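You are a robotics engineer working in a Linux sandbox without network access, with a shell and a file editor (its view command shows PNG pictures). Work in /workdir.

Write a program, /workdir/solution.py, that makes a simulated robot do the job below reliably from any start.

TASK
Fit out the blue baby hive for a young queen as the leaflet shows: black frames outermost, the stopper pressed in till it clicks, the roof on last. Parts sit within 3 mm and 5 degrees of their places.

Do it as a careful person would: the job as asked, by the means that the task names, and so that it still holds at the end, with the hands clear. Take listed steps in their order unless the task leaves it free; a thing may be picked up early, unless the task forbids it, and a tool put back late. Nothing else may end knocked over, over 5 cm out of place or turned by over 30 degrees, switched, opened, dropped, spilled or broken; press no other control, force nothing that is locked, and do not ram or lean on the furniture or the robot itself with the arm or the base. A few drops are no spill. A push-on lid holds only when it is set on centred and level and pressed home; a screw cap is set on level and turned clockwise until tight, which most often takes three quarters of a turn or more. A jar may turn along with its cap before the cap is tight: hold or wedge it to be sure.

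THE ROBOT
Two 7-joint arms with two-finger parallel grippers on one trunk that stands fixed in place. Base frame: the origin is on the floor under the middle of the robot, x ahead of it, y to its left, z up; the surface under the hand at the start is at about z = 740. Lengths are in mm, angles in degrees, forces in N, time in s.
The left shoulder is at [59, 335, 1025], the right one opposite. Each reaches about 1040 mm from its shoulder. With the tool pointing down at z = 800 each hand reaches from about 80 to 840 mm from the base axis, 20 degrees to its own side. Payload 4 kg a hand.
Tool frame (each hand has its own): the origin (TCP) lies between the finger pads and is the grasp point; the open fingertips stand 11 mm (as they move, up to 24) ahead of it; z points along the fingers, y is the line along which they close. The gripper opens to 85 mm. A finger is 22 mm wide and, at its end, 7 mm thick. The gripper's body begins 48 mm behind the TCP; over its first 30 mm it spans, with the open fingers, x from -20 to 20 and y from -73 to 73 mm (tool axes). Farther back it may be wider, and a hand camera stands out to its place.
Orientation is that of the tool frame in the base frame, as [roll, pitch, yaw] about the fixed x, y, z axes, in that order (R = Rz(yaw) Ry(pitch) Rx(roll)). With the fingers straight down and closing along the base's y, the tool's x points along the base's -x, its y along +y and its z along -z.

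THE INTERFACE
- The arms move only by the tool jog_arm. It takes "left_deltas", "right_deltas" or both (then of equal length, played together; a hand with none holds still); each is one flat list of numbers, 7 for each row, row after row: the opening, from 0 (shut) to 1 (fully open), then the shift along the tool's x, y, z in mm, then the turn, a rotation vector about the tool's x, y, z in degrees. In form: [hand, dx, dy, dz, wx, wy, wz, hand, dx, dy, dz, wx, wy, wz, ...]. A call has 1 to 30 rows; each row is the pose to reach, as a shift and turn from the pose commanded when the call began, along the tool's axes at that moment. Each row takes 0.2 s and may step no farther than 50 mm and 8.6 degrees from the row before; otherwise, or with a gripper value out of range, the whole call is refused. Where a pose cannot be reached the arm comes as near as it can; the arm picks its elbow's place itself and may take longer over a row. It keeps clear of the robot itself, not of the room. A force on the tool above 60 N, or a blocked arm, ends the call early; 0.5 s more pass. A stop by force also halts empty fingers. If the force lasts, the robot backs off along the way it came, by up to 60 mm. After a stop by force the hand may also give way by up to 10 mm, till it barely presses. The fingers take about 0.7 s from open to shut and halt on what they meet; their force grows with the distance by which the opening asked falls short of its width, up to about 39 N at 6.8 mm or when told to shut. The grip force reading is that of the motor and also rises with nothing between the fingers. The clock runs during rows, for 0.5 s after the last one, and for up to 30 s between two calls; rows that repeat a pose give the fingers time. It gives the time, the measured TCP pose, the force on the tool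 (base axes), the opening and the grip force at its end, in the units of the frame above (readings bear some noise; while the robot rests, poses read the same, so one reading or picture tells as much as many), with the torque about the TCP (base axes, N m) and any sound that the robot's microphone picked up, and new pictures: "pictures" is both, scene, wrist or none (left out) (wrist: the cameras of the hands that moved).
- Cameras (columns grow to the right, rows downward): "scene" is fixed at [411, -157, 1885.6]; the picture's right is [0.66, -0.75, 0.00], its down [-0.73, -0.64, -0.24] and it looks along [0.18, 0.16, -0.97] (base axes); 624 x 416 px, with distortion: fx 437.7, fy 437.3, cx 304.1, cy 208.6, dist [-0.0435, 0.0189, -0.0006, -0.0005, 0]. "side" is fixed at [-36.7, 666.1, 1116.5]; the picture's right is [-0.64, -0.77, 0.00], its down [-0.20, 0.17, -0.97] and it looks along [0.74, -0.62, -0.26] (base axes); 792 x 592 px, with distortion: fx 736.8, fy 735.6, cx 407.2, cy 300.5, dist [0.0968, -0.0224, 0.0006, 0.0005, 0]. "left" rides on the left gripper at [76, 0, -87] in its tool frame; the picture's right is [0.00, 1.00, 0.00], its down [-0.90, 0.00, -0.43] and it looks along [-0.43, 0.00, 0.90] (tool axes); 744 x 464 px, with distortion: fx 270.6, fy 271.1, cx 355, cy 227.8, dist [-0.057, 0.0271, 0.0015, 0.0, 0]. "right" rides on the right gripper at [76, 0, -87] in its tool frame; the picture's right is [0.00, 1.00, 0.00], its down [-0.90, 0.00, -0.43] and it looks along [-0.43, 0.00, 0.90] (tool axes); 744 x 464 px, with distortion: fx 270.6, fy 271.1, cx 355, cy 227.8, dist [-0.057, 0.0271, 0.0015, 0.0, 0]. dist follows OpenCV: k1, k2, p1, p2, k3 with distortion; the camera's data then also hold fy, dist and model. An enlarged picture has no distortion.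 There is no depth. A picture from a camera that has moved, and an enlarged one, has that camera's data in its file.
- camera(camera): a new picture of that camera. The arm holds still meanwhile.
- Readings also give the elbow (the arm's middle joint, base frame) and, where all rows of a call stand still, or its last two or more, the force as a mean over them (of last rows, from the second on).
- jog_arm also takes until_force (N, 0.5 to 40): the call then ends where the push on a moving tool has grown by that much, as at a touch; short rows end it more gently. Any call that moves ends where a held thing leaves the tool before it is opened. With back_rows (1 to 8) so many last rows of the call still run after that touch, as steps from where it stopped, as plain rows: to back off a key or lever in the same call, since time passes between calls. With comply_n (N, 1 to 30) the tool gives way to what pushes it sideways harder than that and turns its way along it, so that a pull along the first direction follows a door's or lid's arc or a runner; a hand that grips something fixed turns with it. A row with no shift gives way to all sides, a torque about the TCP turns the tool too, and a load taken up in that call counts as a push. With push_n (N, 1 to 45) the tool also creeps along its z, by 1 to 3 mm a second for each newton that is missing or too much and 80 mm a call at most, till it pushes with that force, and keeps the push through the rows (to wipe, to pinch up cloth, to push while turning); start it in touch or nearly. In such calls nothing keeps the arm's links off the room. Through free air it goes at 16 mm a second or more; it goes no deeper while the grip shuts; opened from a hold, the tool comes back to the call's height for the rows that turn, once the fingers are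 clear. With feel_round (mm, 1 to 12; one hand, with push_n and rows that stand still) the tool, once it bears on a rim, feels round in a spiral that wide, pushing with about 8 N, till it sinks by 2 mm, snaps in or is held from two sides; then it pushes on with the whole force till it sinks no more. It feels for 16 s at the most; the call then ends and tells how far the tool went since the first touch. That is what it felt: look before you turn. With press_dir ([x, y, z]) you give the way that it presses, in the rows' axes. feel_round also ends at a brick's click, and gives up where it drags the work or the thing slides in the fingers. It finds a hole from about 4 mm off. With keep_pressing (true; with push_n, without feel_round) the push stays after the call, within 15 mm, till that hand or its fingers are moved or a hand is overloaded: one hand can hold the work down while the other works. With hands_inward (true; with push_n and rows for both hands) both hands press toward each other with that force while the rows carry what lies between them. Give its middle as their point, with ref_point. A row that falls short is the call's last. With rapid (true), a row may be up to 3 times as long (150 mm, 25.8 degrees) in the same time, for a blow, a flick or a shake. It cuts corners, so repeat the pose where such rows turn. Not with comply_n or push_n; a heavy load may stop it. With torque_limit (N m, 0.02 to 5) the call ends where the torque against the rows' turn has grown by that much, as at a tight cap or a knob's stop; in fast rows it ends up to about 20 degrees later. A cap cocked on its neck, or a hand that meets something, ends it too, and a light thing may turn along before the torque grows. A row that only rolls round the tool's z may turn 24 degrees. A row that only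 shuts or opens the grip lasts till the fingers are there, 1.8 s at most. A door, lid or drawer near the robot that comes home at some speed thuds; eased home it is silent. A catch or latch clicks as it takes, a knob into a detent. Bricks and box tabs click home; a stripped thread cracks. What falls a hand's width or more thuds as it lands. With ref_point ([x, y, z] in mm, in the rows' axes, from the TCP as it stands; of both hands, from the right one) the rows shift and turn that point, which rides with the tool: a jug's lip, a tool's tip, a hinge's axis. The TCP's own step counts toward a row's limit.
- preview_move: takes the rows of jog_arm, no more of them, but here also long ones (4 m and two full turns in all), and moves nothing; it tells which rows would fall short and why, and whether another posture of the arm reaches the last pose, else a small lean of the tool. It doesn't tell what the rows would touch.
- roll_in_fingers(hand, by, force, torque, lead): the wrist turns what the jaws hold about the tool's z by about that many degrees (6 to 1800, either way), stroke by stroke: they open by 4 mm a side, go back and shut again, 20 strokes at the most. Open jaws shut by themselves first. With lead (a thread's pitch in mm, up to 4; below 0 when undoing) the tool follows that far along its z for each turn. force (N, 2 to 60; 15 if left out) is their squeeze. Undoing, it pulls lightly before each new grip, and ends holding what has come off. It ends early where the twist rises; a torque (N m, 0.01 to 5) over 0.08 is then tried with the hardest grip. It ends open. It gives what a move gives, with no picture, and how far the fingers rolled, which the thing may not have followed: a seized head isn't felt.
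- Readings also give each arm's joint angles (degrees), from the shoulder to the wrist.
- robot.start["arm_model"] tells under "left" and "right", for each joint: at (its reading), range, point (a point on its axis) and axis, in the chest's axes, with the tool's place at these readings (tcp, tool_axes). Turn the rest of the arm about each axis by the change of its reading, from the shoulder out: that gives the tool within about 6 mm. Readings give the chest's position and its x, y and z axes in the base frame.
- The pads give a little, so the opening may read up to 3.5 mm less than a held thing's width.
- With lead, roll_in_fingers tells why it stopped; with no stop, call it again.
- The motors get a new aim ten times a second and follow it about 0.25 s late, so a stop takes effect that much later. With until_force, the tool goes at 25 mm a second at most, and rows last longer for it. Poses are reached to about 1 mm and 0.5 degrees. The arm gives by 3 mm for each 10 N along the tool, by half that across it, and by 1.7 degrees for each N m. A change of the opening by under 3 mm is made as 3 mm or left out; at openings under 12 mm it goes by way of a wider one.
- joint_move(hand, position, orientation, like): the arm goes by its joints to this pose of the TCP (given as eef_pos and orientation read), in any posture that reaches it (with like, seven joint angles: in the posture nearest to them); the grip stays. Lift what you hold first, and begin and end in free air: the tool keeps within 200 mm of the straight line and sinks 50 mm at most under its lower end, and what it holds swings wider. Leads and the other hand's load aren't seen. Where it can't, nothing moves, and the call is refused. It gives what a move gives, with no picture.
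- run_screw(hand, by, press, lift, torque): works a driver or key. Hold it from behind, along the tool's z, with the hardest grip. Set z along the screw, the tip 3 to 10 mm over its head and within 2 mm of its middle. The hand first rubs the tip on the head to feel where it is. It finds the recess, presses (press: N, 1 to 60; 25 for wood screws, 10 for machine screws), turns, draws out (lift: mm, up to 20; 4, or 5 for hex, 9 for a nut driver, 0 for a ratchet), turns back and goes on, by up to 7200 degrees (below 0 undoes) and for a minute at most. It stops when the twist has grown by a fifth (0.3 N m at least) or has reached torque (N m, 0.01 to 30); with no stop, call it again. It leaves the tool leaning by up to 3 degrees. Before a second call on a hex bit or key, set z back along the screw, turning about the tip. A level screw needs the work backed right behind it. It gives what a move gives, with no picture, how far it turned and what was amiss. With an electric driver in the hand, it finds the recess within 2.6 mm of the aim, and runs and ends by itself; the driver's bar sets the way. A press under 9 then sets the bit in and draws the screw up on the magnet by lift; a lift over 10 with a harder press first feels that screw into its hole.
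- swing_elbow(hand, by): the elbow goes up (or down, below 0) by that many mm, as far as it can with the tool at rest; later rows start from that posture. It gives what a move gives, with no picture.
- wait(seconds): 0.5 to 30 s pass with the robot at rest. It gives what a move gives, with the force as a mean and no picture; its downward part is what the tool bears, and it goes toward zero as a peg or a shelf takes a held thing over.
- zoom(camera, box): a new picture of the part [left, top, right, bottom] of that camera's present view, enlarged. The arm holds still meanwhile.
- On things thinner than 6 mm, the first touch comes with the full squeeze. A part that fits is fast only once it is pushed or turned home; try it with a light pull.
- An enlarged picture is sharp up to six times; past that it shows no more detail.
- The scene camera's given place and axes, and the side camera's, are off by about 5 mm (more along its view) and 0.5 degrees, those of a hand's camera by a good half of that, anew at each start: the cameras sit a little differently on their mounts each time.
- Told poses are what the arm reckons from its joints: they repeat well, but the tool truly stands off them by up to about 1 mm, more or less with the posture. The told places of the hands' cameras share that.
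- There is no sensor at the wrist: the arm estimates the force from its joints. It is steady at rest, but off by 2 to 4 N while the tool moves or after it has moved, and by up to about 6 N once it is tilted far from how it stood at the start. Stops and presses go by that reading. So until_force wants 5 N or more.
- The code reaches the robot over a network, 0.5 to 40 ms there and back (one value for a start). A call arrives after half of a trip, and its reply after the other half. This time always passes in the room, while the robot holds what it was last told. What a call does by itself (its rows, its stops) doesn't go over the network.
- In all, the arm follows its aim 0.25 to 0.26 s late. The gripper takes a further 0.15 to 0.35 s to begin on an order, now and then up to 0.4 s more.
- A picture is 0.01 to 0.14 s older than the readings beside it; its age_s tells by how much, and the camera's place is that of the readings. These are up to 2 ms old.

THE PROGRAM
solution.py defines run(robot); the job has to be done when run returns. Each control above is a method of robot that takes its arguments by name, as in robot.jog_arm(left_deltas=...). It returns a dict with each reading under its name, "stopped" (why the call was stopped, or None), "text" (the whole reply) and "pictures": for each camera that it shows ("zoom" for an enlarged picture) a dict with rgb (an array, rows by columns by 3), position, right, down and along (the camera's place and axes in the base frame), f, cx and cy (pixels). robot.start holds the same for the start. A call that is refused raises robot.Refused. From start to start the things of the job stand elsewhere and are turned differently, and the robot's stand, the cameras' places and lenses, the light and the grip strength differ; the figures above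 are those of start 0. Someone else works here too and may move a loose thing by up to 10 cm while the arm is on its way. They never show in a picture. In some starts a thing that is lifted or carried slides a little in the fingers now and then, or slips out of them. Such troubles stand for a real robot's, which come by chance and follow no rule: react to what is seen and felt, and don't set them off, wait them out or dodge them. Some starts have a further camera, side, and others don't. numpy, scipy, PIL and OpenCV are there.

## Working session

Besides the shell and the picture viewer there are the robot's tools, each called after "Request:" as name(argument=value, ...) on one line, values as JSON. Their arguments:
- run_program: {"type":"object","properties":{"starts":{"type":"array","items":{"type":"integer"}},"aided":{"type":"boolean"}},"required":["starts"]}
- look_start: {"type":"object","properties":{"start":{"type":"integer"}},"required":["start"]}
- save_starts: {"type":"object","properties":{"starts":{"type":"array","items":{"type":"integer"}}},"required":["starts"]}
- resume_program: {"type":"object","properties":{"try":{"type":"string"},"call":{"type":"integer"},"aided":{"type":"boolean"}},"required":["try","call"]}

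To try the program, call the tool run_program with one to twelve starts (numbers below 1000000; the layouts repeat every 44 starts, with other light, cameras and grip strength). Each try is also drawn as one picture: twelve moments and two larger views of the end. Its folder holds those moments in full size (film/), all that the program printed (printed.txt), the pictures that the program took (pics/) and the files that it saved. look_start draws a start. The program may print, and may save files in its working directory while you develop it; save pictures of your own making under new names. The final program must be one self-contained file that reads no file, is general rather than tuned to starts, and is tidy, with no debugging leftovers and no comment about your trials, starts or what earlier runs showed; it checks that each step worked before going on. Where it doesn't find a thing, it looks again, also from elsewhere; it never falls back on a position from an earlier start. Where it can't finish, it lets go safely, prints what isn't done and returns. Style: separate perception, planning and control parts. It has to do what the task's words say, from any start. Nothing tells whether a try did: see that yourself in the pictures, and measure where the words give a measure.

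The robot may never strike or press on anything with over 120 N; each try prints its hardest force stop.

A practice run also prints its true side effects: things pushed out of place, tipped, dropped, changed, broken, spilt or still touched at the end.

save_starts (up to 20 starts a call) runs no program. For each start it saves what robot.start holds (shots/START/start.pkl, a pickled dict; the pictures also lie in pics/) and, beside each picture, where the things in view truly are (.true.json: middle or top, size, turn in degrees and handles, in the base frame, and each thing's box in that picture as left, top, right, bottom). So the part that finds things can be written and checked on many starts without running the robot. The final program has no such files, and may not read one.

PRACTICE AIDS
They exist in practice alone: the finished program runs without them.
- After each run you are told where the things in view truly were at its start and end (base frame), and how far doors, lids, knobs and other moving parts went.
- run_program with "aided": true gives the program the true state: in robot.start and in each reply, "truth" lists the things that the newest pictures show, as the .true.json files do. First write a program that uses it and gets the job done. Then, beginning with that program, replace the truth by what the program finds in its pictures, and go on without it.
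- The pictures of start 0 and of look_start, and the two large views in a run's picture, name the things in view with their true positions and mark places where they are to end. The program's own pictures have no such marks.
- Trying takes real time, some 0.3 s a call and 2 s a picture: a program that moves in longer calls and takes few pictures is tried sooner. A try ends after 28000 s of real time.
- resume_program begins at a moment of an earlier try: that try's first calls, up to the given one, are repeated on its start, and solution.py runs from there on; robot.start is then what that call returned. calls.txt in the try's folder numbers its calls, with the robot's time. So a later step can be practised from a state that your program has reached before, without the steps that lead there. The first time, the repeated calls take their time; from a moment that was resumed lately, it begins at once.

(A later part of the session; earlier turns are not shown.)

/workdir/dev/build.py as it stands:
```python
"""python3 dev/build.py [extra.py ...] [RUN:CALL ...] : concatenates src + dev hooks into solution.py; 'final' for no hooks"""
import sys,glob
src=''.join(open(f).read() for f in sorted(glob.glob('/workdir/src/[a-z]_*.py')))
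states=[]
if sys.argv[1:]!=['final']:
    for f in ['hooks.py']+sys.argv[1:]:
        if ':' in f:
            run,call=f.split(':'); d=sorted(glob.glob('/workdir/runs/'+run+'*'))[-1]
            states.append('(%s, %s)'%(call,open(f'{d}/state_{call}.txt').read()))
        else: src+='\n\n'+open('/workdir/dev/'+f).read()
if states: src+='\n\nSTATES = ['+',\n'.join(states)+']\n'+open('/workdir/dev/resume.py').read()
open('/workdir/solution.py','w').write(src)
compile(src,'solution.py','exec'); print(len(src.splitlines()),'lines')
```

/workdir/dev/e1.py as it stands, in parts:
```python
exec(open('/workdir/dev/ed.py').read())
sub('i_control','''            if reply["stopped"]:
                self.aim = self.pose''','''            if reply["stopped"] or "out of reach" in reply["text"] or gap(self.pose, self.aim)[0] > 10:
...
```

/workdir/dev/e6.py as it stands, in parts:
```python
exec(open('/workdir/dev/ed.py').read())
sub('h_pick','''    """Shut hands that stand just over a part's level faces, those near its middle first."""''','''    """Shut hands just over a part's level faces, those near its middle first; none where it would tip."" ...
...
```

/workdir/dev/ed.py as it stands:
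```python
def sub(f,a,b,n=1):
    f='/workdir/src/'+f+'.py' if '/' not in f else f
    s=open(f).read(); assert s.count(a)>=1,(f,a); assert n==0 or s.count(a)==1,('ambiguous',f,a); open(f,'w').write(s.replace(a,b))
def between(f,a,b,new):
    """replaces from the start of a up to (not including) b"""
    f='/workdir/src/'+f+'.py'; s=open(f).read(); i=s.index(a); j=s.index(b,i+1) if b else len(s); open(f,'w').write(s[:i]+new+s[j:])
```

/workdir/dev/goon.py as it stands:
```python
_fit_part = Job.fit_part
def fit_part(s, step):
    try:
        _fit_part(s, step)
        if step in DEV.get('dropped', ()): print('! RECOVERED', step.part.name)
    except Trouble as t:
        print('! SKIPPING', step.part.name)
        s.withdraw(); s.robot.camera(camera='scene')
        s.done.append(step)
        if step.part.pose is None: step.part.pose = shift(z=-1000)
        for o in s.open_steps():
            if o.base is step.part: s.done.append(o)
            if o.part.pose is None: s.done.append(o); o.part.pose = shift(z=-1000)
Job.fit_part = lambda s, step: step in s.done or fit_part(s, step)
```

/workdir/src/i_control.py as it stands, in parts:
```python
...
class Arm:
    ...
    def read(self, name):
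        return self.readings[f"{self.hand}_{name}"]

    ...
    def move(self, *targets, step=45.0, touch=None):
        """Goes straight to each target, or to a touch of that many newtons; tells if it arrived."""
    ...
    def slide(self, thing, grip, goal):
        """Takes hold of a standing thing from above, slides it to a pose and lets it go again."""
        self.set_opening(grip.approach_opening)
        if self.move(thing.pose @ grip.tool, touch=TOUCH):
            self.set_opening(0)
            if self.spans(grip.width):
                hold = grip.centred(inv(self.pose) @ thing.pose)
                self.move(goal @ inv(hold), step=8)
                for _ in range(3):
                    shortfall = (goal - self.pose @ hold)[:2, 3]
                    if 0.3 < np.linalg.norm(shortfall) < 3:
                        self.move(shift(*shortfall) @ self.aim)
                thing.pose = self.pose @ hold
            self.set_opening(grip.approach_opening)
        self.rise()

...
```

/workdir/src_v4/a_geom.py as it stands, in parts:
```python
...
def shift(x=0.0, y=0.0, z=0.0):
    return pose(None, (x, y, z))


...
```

```bash
cd /workdir; for r in 036_start102 036_start53; do grep -A12 '^! feeder.*slide' runs/$r/log.txt | cut -c1-110 | grep -v "^--" | awk '{print}' | head -70; done
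```

```text
! feeder [-0.9  0. ] [-1.6 -0. ] slide
   .c172 jog_a l t335 [683.4, -136.3, 955.2] w 85.1 0.0 F [0.6, 0.0, -1.4] q [31, 65, -58, 39, 77, 79, -66]   
   .c173 joint l t342 [734.6, -83.0, 956.0] w 85.1 0.0 F [0.4, 0.3, 2.3] q [10, 78, -92, 19, 54, 81, 57]   
   .c174 jog_a l t343 [734.7, -82.8, 895.7] w 85.1 0.1 F [0.4, 0.3, 1.8] q [7, 83, -93, 28, 57, 74, 56]   
   .c175 jog_a l t345 [734.8, -82.7, 896.0] w 19.9 0.1 F [0.4, 0.4, 1.7] q [7, 83, -93, 28, 57, 74, 56]   
   .c176 jog_a l t348 [735.0, -82.9, 859.2] w 19.9 0.0 F [-0.5, -1.0, 1.6] q [6, 85, -91, 31, 57, 71, 56] {'un
   .c177 jog_a l t349 [734.9, -82.9, 859.2] w 5.9 41.7 F [-0.4, -1.1, 1.7] q [6, 85, -91, 31, 57, 71, 56]   
   .c178 jog_a l t350 [735.2, -84.3, 859.4] w 5.9 41.5 F [-0.2, -0.2, 2.1] q [6, 85, -92, 29, 56, 72, 57]   
   .c179 jog_a l t352 [735.2, -84.2, 859.4] w 19.9 0.0 F [0.2, -0.1, 2.0] q [6, 85, -92, 29, 56, 72, 57]   
   .c180 jog_a l t354 [735.0, -84.1, 906.1] w 19.9 0.1 F [0.7, -0.7, 0.9] q [8, 82, -91, 25, 55, 76, 57]   
   .c181 jog_a l t356 [735.0, -84.1, 906.1] w 85.1 0.1 F [0.7, -0.8, 0.8] q [8, 82, -91, 25, 55, 76, 57]   
   .c182 jog_a l t357 [734.3, -84.5, 955.9] w 85.1 0.0 F [0.3, -1.2, 1.1] q [11, 78, -91, 18, 53, 81, 59]   
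   .c183 joint l t364 [682.9, -56.6, 955.5] w 85.1 0.1 F [-0.3, -2.4, 1.7] q [19, 58, -57, 58, 74, 73, -71]   
! feeder [0.6 0.9] [0.4 0.5] slide
   .c190 jog_a l t372 [684.2, -136.3, 955.6] w 85.1 0.1 F [-0.6, -0.3, 1.0] q [32, 64, -55, 38, 75, 78, -66]  
   .c191 joint l t379 [735.6, -84.1, 956.0] w 85.1 0.0 F [1.5, -0.6, 0.2] q [11, 77, -90, 17, 52, 81, 59]   
   .c192 jog_a l t381 [736.1, -84.0, 896.2] w 85.1 0.0 F [0.7, -1.5, 2.2] q [8, 82, -92, 26, 55, 75, 58]   
   .c193 jog_a l t383 [735.9, -84.3, 896.4] w 19.9 0.1 F [0.0, -0.3, 2.9] q [8, 82, -92, 26, 55, 75, 58]   
   .c194 jog_a l t386 [735.9, -84.5, 858.7] w 19.9 0.1 F [0.7, -0.3, 2.9] q [6, 85, -90, 29, 55, 71, 58] {'unt
   .c195 jog_a l t387 [735.7, -84.5, 858.8] w 5.9 41.4 F [-0.2, -0.4, 3.3] q [6, 85, -90, 29, 55, 71, 58]   
   .c196 jog_a l t388 [734.9, -83.8, 858.5] w 5.9 41.3 F [2.5, -1.4, 2.4] q [6, 85, -90, 30, 55, 71, 58]   
   .c197 jog_a l t389 [735.8, -84.2, 858.8] w 5.9 41.1 F [0.6, 0.6, 2.6] q [6, 85, -90, 29, 55, 71, 58]   
   .c198 jog_a l t390 [735.8, -84.3, 858.8] w 5.9 41.5 F [0.5, 0.6, 2.5] q [6, 85, -90, 29, 55, 71, 58]   
   .c199 jog_a l t391 [734.7, -84.1, 858.6] w 5.9 41.4 F [1.5, -0.5, 2.4] q [6, 85, -90, 30, 55, 71, 58]   
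   .c200 jog_a l t392 [734.7, -84.1, 858.6] w 19.9 0.1 F [1.6, -0.5, 2.2] q [6, 85, -90, 30, 55, 71, 58]   
   .c201 jog_a l t394 [734.6, -84.4, 906.1] w 19.9 0.0 F [1.2, -0.1, 0.6] q [8, 82, -92, 26, 56, 76, 57]   
! feeder [0.3 1.1] [0.9 1. ] [-0.1  1.9] slide
   .c249 jog_a l t466 [640.4, -137.1, 955.7] w 85.1 0.2 F [0.0, -1.2, -0.4] q [30, 60, -54, 50, 74, 77, -74]  
   .c250 joint l t473 [735.8, -83.7, 956.0] w 85.1 0.1 F [0.1, -1.3, 2.0] q [10, 78, -91, 19, 53, 80, 58]   
   .c251 jog_a l t475 [736.6, -83.8, 896.1] w 85.1 0.0 F [1.1, 0.2, 1.9] q [7, 83, -93, 27, 56, 74, 57]   
   .c252 jog_a l t477 [736.6, -83.8, 896.4] w 19.9 0.1 F [1.1, 0.4, 2.0] q [7, 83, -93, 27, 56, 74, 57]   
   .c253 jog_a l t479 [736.0, -83.4, 859.2] w 19.9 0.1 F [1.6, 0.3, 2.2] q [6, 86, -92, 30, 56, 71, 57] {'unti
   .c254 jog_a l t481 [735.8, -83.5, 859.0] w 5.9 41.3 F [0.8, -0.1, 2.2] q [6, 86, -92, 30, 56, 71, 57]   
   .c255 jog_a l t482 [736.0, -83.7, 859.3] w 5.9 41.3 F [0.8, -0.6, 2.4] q [6, 85, -92, 29, 56, 71, 58]   
   .c256 jog_a l t482 [735.2, -83.5, 859.2] w 5.9 41.8 F [0.5, -0.6, 1.9] q [6, 85, -91, 30, 56, 71, 57]   
   .c257 jog_a l t483 [735.2, -83.5, 859.2] w 5.9 41.5 F [0.6, -0.5, 2.0] q [6, 85, -91, 30, 56, 71, 57]   
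   .c258 jog_a l t484 [735.7, -82.6, 859.2] w 5.9 41.4 F [0.6, -0.7, 1.6] q [6, 85, -91, 30, 56, 71, 57]   
   .c259 jog_a l t486 [735.8, -82.6, 859.2] w 19.9 0.1 F [0.6, -0.5, 1.4] q [6, 85, -91, 30, 56, 71, 57]   
   .c260 jog_a l t488 [736.3, -83.3, 905.9] w 19.9 0.2 F [0.6, -0.5, 1.7] q [8, 82, -91, 25, 54, 76, 58]   
! feeder [-1.2  1. ] [-0.6  1. ] [-1.6  1. ] slide
   .c270 jog_a l t507 [640.4, -136.0, 955.4] w 85.1 0.1 F [1.5, -0.9, 0.8] q [30, 60, -56, 50, 75, 77, -74]   
   .c271 joint l t514 [736.6, -82.6, 955.8] w 85.1 0.2 F [0.3, -1.6, 1.6] q [10, 78, -91, 19, 53, 80, 58]   
   .c272 jog_a l t516 [736.6, -82.1, 895.8] w 85.1 0.0 F [0.7, -0.9, 3.2] q [7, 83, -93, 28, 56, 74, 57]   
   .c273 jog_a l t519 [736.7, -82.1, 896.1] w 19.9 0.1 F [0.6, -0.9, 3.2] q [7, 83, -93, 28, 56, 74, 57]   
   .c274 jog_a l t521 [736.5, -82.4, 859.8] w 19.9 0.1 F [0.1, -0.6, 3.3] q [6, 85, -91, 30, 56, 71, 57] {'unt
   .c275 jog_a l t522 [736.1, -82.7, 859.7] w 5.9 41.8 F [-0.7, -1.0, 2.8] q [6, 85, -91, 30, 56, 71, 57]   
   .c276 jog_a l t523 [736.4, -83.5, 859.9] w 5.9 41.5 F [-1.2, -0.5, 3.1] q [6, 85, -91, 29, 56, 72, 57]   
   .c277 jog_a l t524 [736.4, -84.7, 860.0] w 5.9 41.3 F [0.4, -0.1, 2.0] q [6, 85, -91, 29, 56, 71, 57]   
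   .c278 jog_a l t525 [735.2, -84.7, 859.8] w 5.9 41.8 F [0.7, -1.1, 1.1] q [6, 85, -91, 30, 56, 71, 57]   
   .c279 jog_a l t526 [735.9, -84.0, 860.1] w 5.9 41.0 F [0.0, -1.6, 0.9] q [6, 85, -91, 29, 56, 71, 57]   
   .c280 jog_a l t528 [735.9, -84.0, 860.2] w 19.9 0.0 F [0.0, -1.5, 1.0] q [6, 85, -91, 29, 56, 71, 57]   
   .c281 jog_a l t530 [735.9, -83.9, 906.0] w 19.9 0.0 F [1.3, -1.6, -0.4] q [8, 82, -91, 26, 54, 75, 57]   
! feeder [-0.1  0.5] [0.4 0.5] [0.  1.1] slide
   .c291 jog_a l t549 [641.2, -136.8, 955.4] w 85.1 0.1 F [2.0, -0.9, 1.8] q [30, 60, -56, 50, 75, 77, -74]   
   .c292 joint l t556 [736.6, -83.7, 956.4] w 85.1 0.1 F [0.0, 0.1, 0.6] q [11, 78, -93, 18, 55, 81, 58]   
   .c293 jog_a l t558 [736.3, -83.5, 896.5] w 85.1 0.0 F [0.8, 0.3, 3.1] q [7, 82, -91, 27, 55, 74, 56]   
   .c294 jog_a l t560 [736.3, -83.4, 896.4] w 20.4 0.0 F [2.1, -0.4, 3.9] q [7, 82, -91, 27, 55, 74, 57]   
   .c295 jog_a l t562 [736.3, -83.9, 860.1] w 20.4 0.1 F [1.0, 0.3, 2.0] q [6, 86, -92, 30, 57, 71, 57] {'unti
   .c296 jog_a l t564 [736.2, -84.0, 860.1] w 5.9 41.5 F [1.0, 0.2, 2.0] q [6, 86, -92, 30, 57, 71, 57]   
   .c297 jog_a l t565 [736.2, -84.0, 860.1] w 5.9 41.7 F [1.2, 0.2, 2.0] q [6, 86, -92, 30, 57, 71, 57]   
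   .c298 jog_a l t566 [736.2, -84.0, 860.1] w 19.9 0.0 F [1.1, 0.4, 2.0] q [6, 86, -92, 30, 57, 71, 57]   
   .c299 jog_a l t568 [736.2, -83.8, 906.5] w 19.9 0.1 F [0.9, -0.7, -0.5] q [8, 82, -92, 26, 55, 75, 57]   
   .c300 jog_a l t570 [736.2, -83.8, 906.3] w 85.1 0.1 F [0.7, -0.7, -0.6] q [8, 82, -92, 26, 55, 75, 57]   
   .c301 jog_a l t572 [735.9, -83.7, 956.9] w 85.1 0.1 F [1.1, -1.2, 0.6] q [11, 78, -91, 18, 54, 81, 58]   
   .c302 joint l t579 [640.3, -56.8, 955.8] w 85.1 0.0 F [0.9, -0.3, 0.6] q [18, 55, -59, 67, 75, 72, -79]   
! feeder [ 0.8 -0.1] [0.9 0.2] slide
   .c180 jog_a l t334 [649.1, -146.8, 956.0] w 84.8 0.0 F [0.4, 0.4, -0.2] q [29, 62, -58, 49, 76, 76, -68]   
   .c181 joint l t341 [705.3, -99.6, 955.6] w 84.8 0.1 F [-0.8, 1.0, 3.2] q [10, 78, -92, 22, 52, 82, 60]   
   .c182 jog_a l t343 [705.6, -100.0, 895.8] w 84.8 0.0 F [0.1, -0.7, 2.3] q [8, 83, -94, 30, 56, 76, 59]   
   .c183 jog_a l t345 [705.6, -100.0, 896.0] w 20.0 0.0 F [0.1, -0.7, 2.3] q [8, 83, -94, 30, 56, 76, 59]   
   .c184 jog_a l t347 [705.1, -99.3, 859.5] w 20.0 0.1 F [-0.8, 0.5, 2.9] q [6, 86, -92, 33, 56, 73, 59] {'unt
   .c185 jog_a l t349 [705.1, -99.3, 859.5] w 6.0 36.4 F [-0.7, 0.6, 2.9] q [6, 86, -92, 33, 56, 73, 59]   
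   .c186 jog_a l t350 [705.9, -98.4, 859.6] w 6.0 37.2 F [-0.9, -1.2, 2.2] q [6, 86, -92, 33, 56, 73, 59]   
   .c187 jog_a l t350 [704.8, -98.5, 859.5] w 6.0 36.6 F [-0.4, -1.1, 2.1] q [6, 86, -92, 33, 56, 72, 59]   
   .c188 jog_a l t351 [704.8, -98.5, 859.5] w 6.0 36.8 F [-0.3, -1.1, 2.2] q [6, 86, -92, 33, 56, 72, 59]   
   .c189 jog_a l t352 [705.9, -98.2, 859.6] w 6.0 36.9 F [-0.2, 0.3, 1.7] q [6, 86, -92, 33, 56, 73, 59]   
   .c190 jog_a l t354 [705.8, -98.2, 859.6] w 20.0 0.1 F [-0.1, -0.1, 1.6] q [6, 86, -92, 33, 56, 73, 59]   
   .c191 jog_a l t356 [706.2, -98.1, 905.3] w 20.0 0.1 F [-0.1, 0.1, 0.4] q [8, 82, -92, 29, 54, 76, 59]   
! feeder [-0.4  0.4] [-0.2  0.8] [-1.1  0.3] slide
   .c239 jog_a l t427 [605.1, -141.2, 955.9] w 84.8 0.0 F [-0.4, -0.5, 0.9] q [28, 56, -56, 60, 73, 73, -76]  
   .c240 joint l t434 [706.0, -98.9, 955.1] w 84.8 0.1 F [-1.0, 0.0, 2.1] q [10, 78, -91, 22, 52, 82, 60]   
   .c241 jog_a l t436 [705.3, -99.0, 895.9] w 84.8 0.1 F [0.0, 1.0, 2.7] q [7, 83, -93, 30, 56, 76, 59]   
   .c242 jog_a l t438 [705.4, -99.0, 896.1] w 20.0 0.1 F [0.1, 1.0, 2.7] q [7, 83, -93, 30, 56, 76, 59]   
   .c243 jog_a l t440 [705.4, -99.0, 859.6] w 20.0 0.1 F [1.0, 0.2, 3.1] q [6, 86, -92, 33, 56, 72, 60] {'unti
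   .c244 jog_a l t442 [705.4, -99.0, 859.5] w 6.0 36.4 F [1.0, 0.3, 3.0] q [6, 86, -92, 33, 56, 72, 59]   
   .c245 jog_a l t443 [705.7, -99.5, 859.4] w 6.0 36.7 F [0.8, -0.1, 3.2] q [6, 85, -92, 32, 56, 73, 60]   
   .c246 jog_a l t444 [704.6, -100.1, 859.4] w 6.0 35.9 F [1.0, 0.2, 2.5] q [6, 86, -92, 33, 56, 72, 59]   
   .c247 jog_a l t445 [704.6, -100.0, 859.4] w 6.0 36.5 F [0.9, 0.1, 2.5] q [6, 86, -92, 33, 56, 72, 59]   
   .c248 jog_a l t446 [704.7, -99.3, 859.5] w 6.0 36.2 F [1.1, -0.2, 3.2] q [6, 86, -92, 33, 55, 72, 59]   
   .c249 jog_a l t447 [705.0, -98.9, 859.7] w 20.0 0.1 F [-1.6, 0.0, 1.4] q [6, 86, -92, 33, 55, 72, 59]   
   .c250 jog_a l t449 [705.2, -99.4, 905.3] w 20.0 0.1 F [0.1, 0.6, 1.3] q [8, 82, -92, 29, 53, 76, 59]   
! feeder [-0.5 -0.5] [-0.3 -0.1] [-1.2 -0.7] slide
   .c260 jog_a l t468 [604.3, -143.0, 956.1] w 85.2 0.1 F [0.3, 0.8, 0.0] q [28, 58, -58, 60, 75, 75, -76]   
   .c261 joint l t476 [705.0, -99.1, 955.8] w 85.2 0.1 F [-0.4, -0.4, 1.4] q [10, 78, -92, 22, 52, 82, 60]   
   .c262 jog_a l t477 [704.4, -99.3, 895.6] w 85.2 0.1 F [-0.8, 0.9, 3.8] q [7, 83, -94, 30, 56, 76, 58]   
   .c263 jog_a l t479 [704.8, -98.9, 895.7] w 19.6 0.1 F [-0.2, 1.2, 2.0] q [8, 83, -94, 30, 56, 76, 59]   
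   .c264 jog_a l t481 [704.6, -99.0, 859.7] w 19.6 0.0 F [1.1, 1.2, 4.3] q [6, 86, -92, 32, 56, 73, 59] {'unti
   .c265 jog_a l t483 [704.7, -98.9, 859.8] w 6.0 36.3 F [1.6, 1.7, 3.7] q [6, 86, -92, 32, 56, 73, 59]   
   .c266 jog_a l t484 [704.7, -99.0, 859.8] w 6.0 37.1 F [1.7, 1.8, 3.7] q [6, 86, -92, 32, 56, 73, 59]   
   .c267 jog_a l t485 [705.9, -100.3, 859.7] w 6.0 36.8 F [-1.2, 2.5, 1.9] q [7, 86, -92, 31, 56, 73, 60]   
   .c268 jog_a l t486 [705.9, -100.3, 859.7] w 6.0 36.2 F [-1.0, 2.2, 1.9] q [7, 86, -92, 31, 56, 73, 60]   
   .c269 jog_a l t487 [704.8, -100.3, 859.6] w 6.0 37.4 F [-1.5, 1.9, 1.7] q [7, 86, -92, 32, 56, 73, 60]   
   .c270 jog_a l t488 [704.8, -99.8, 859.5] w 20.0 0.2 F [-0.5, 1.3, 2.7] q [6, 86, -92, 32, 56, 73, 60]   
   .c271 jog_a l t490 [704.9, -99.6, 905.4] w 20.0 0.1 F [-0.6, 0.2, 0.3] q [8, 82, -92, 29, 54, 76, 59]   
! feeder [ 1.1 -0.4] [1.4 0. ] [ 0.2 -0.5] slide
   .c281 jog_a l t510 [604.2, -143.4, 955.5] w 85.2 0.1 F [-0.7, 0.2, 1.1] q [28, 57, -57, 60, 74, 74, -76]   
   .c282 joint l t517 [704.7, -100.4, 956.1] w 85.2 0.1 F [-0.1, 0.1, 1.5] q [10, 78, -92, 22, 53, 82, 60]   
   .c283 jog_a l t519 [704.8, -100.6, 895.8] w 85.2 0.0 F [-0.1, 2.0, 1.2] q [8, 83, -93, 29, 55, 76, 60]   
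   .c284 jog_a l t521 [704.9, -100.6, 896.0] w 20.0 0.1 F [-0.2, 1.9, 1.1] q [8, 83, -93, 29, 55, 76, 60]   
   .c285 jog_a l t523 [705.1, -99.8, 859.3] w 20.0 0.1 F [-1.2, 0.8, 3.1] q [7, 86, -92, 32, 55, 73, 60] {'unt
   .c286 jog_a l t525 [705.1, -100.7, 859.5] w 6.0 36.7 F [-0.4, 0.9, 2.1] q [7, 86, -92, 32, 55, 73, 60]   
   .c287 jog_a l t526 [705.7, -99.6, 859.4] w 6.0 36.7 F [-0.9, 0.8, 3.3] q [6, 86, -92, 32, 55, 73, 59]   
   .c288 jog_a l t527 [704.8, -100.6, 859.3] w 6.0 37.0 F [0.4, 0.9, 2.4] q [6, 86, -92, 32, 55, 72, 59]   
   .c289 jog_a l t528 [705.4, -99.8, 859.3] w 6.0 36.4 F [-0.6, 0.2, 2.8] q [6, 86, -92, 32, 55, 73, 60]   
   .c290 jog_a l t529 [705.5, -99.7, 859.3] w 20.0 0.0 F [-0.2, 0.7, 2.7] q [6, 86, -92, 32, 55, 73, 60]   
   .c291 jog_a l t531 [705.7, -99.6, 906.1] w 20.0 0.1 F [1.2, 1.0, 0.2] q [8, 82, -92, 29, 53, 76, 59]   
   .c292 jog_a l t533 [705.7, -99.6, 905.6] w 85.2 0.2 F [1.3, 1.4, 0.5] q [8, 82, -92, 29, 53, 76, 59]   
```

```bash
cd /workdir; cat > /tmp/e2.py <<'EOF'
exec(open('/workdir/dev/ed.py').read())
sub('i_control','''                for _ in range(3):
                    shortfall = (goal - self.pose @ hold)[:2, 3]
                    if 0.3 < np.linalg.norm(shortfall) < 3:
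                        self.move(shift(*shortfall) @ self.aim)
''','''                for _ in range(6):
                    shortfall = (goal - self.pose @ hold)[:2, 3]
                    if not 0.6 < np.linalg.norm(shortfall) < 3:
                        break
                    self.move(shift(*(0.6 * shortfall)) @ self.aim)
''')
EOF
python3 /tmp/e2.py; python3 dev/lint.py; rm -rf src_v5; cp -r src src_v5; python3 dev/build.py trace.py goon.py
```

```text
unused top ['run']
unused attrs []
2716 lines; >100: 95 >110: 16 >120: 0 max 118
2864 lines
```

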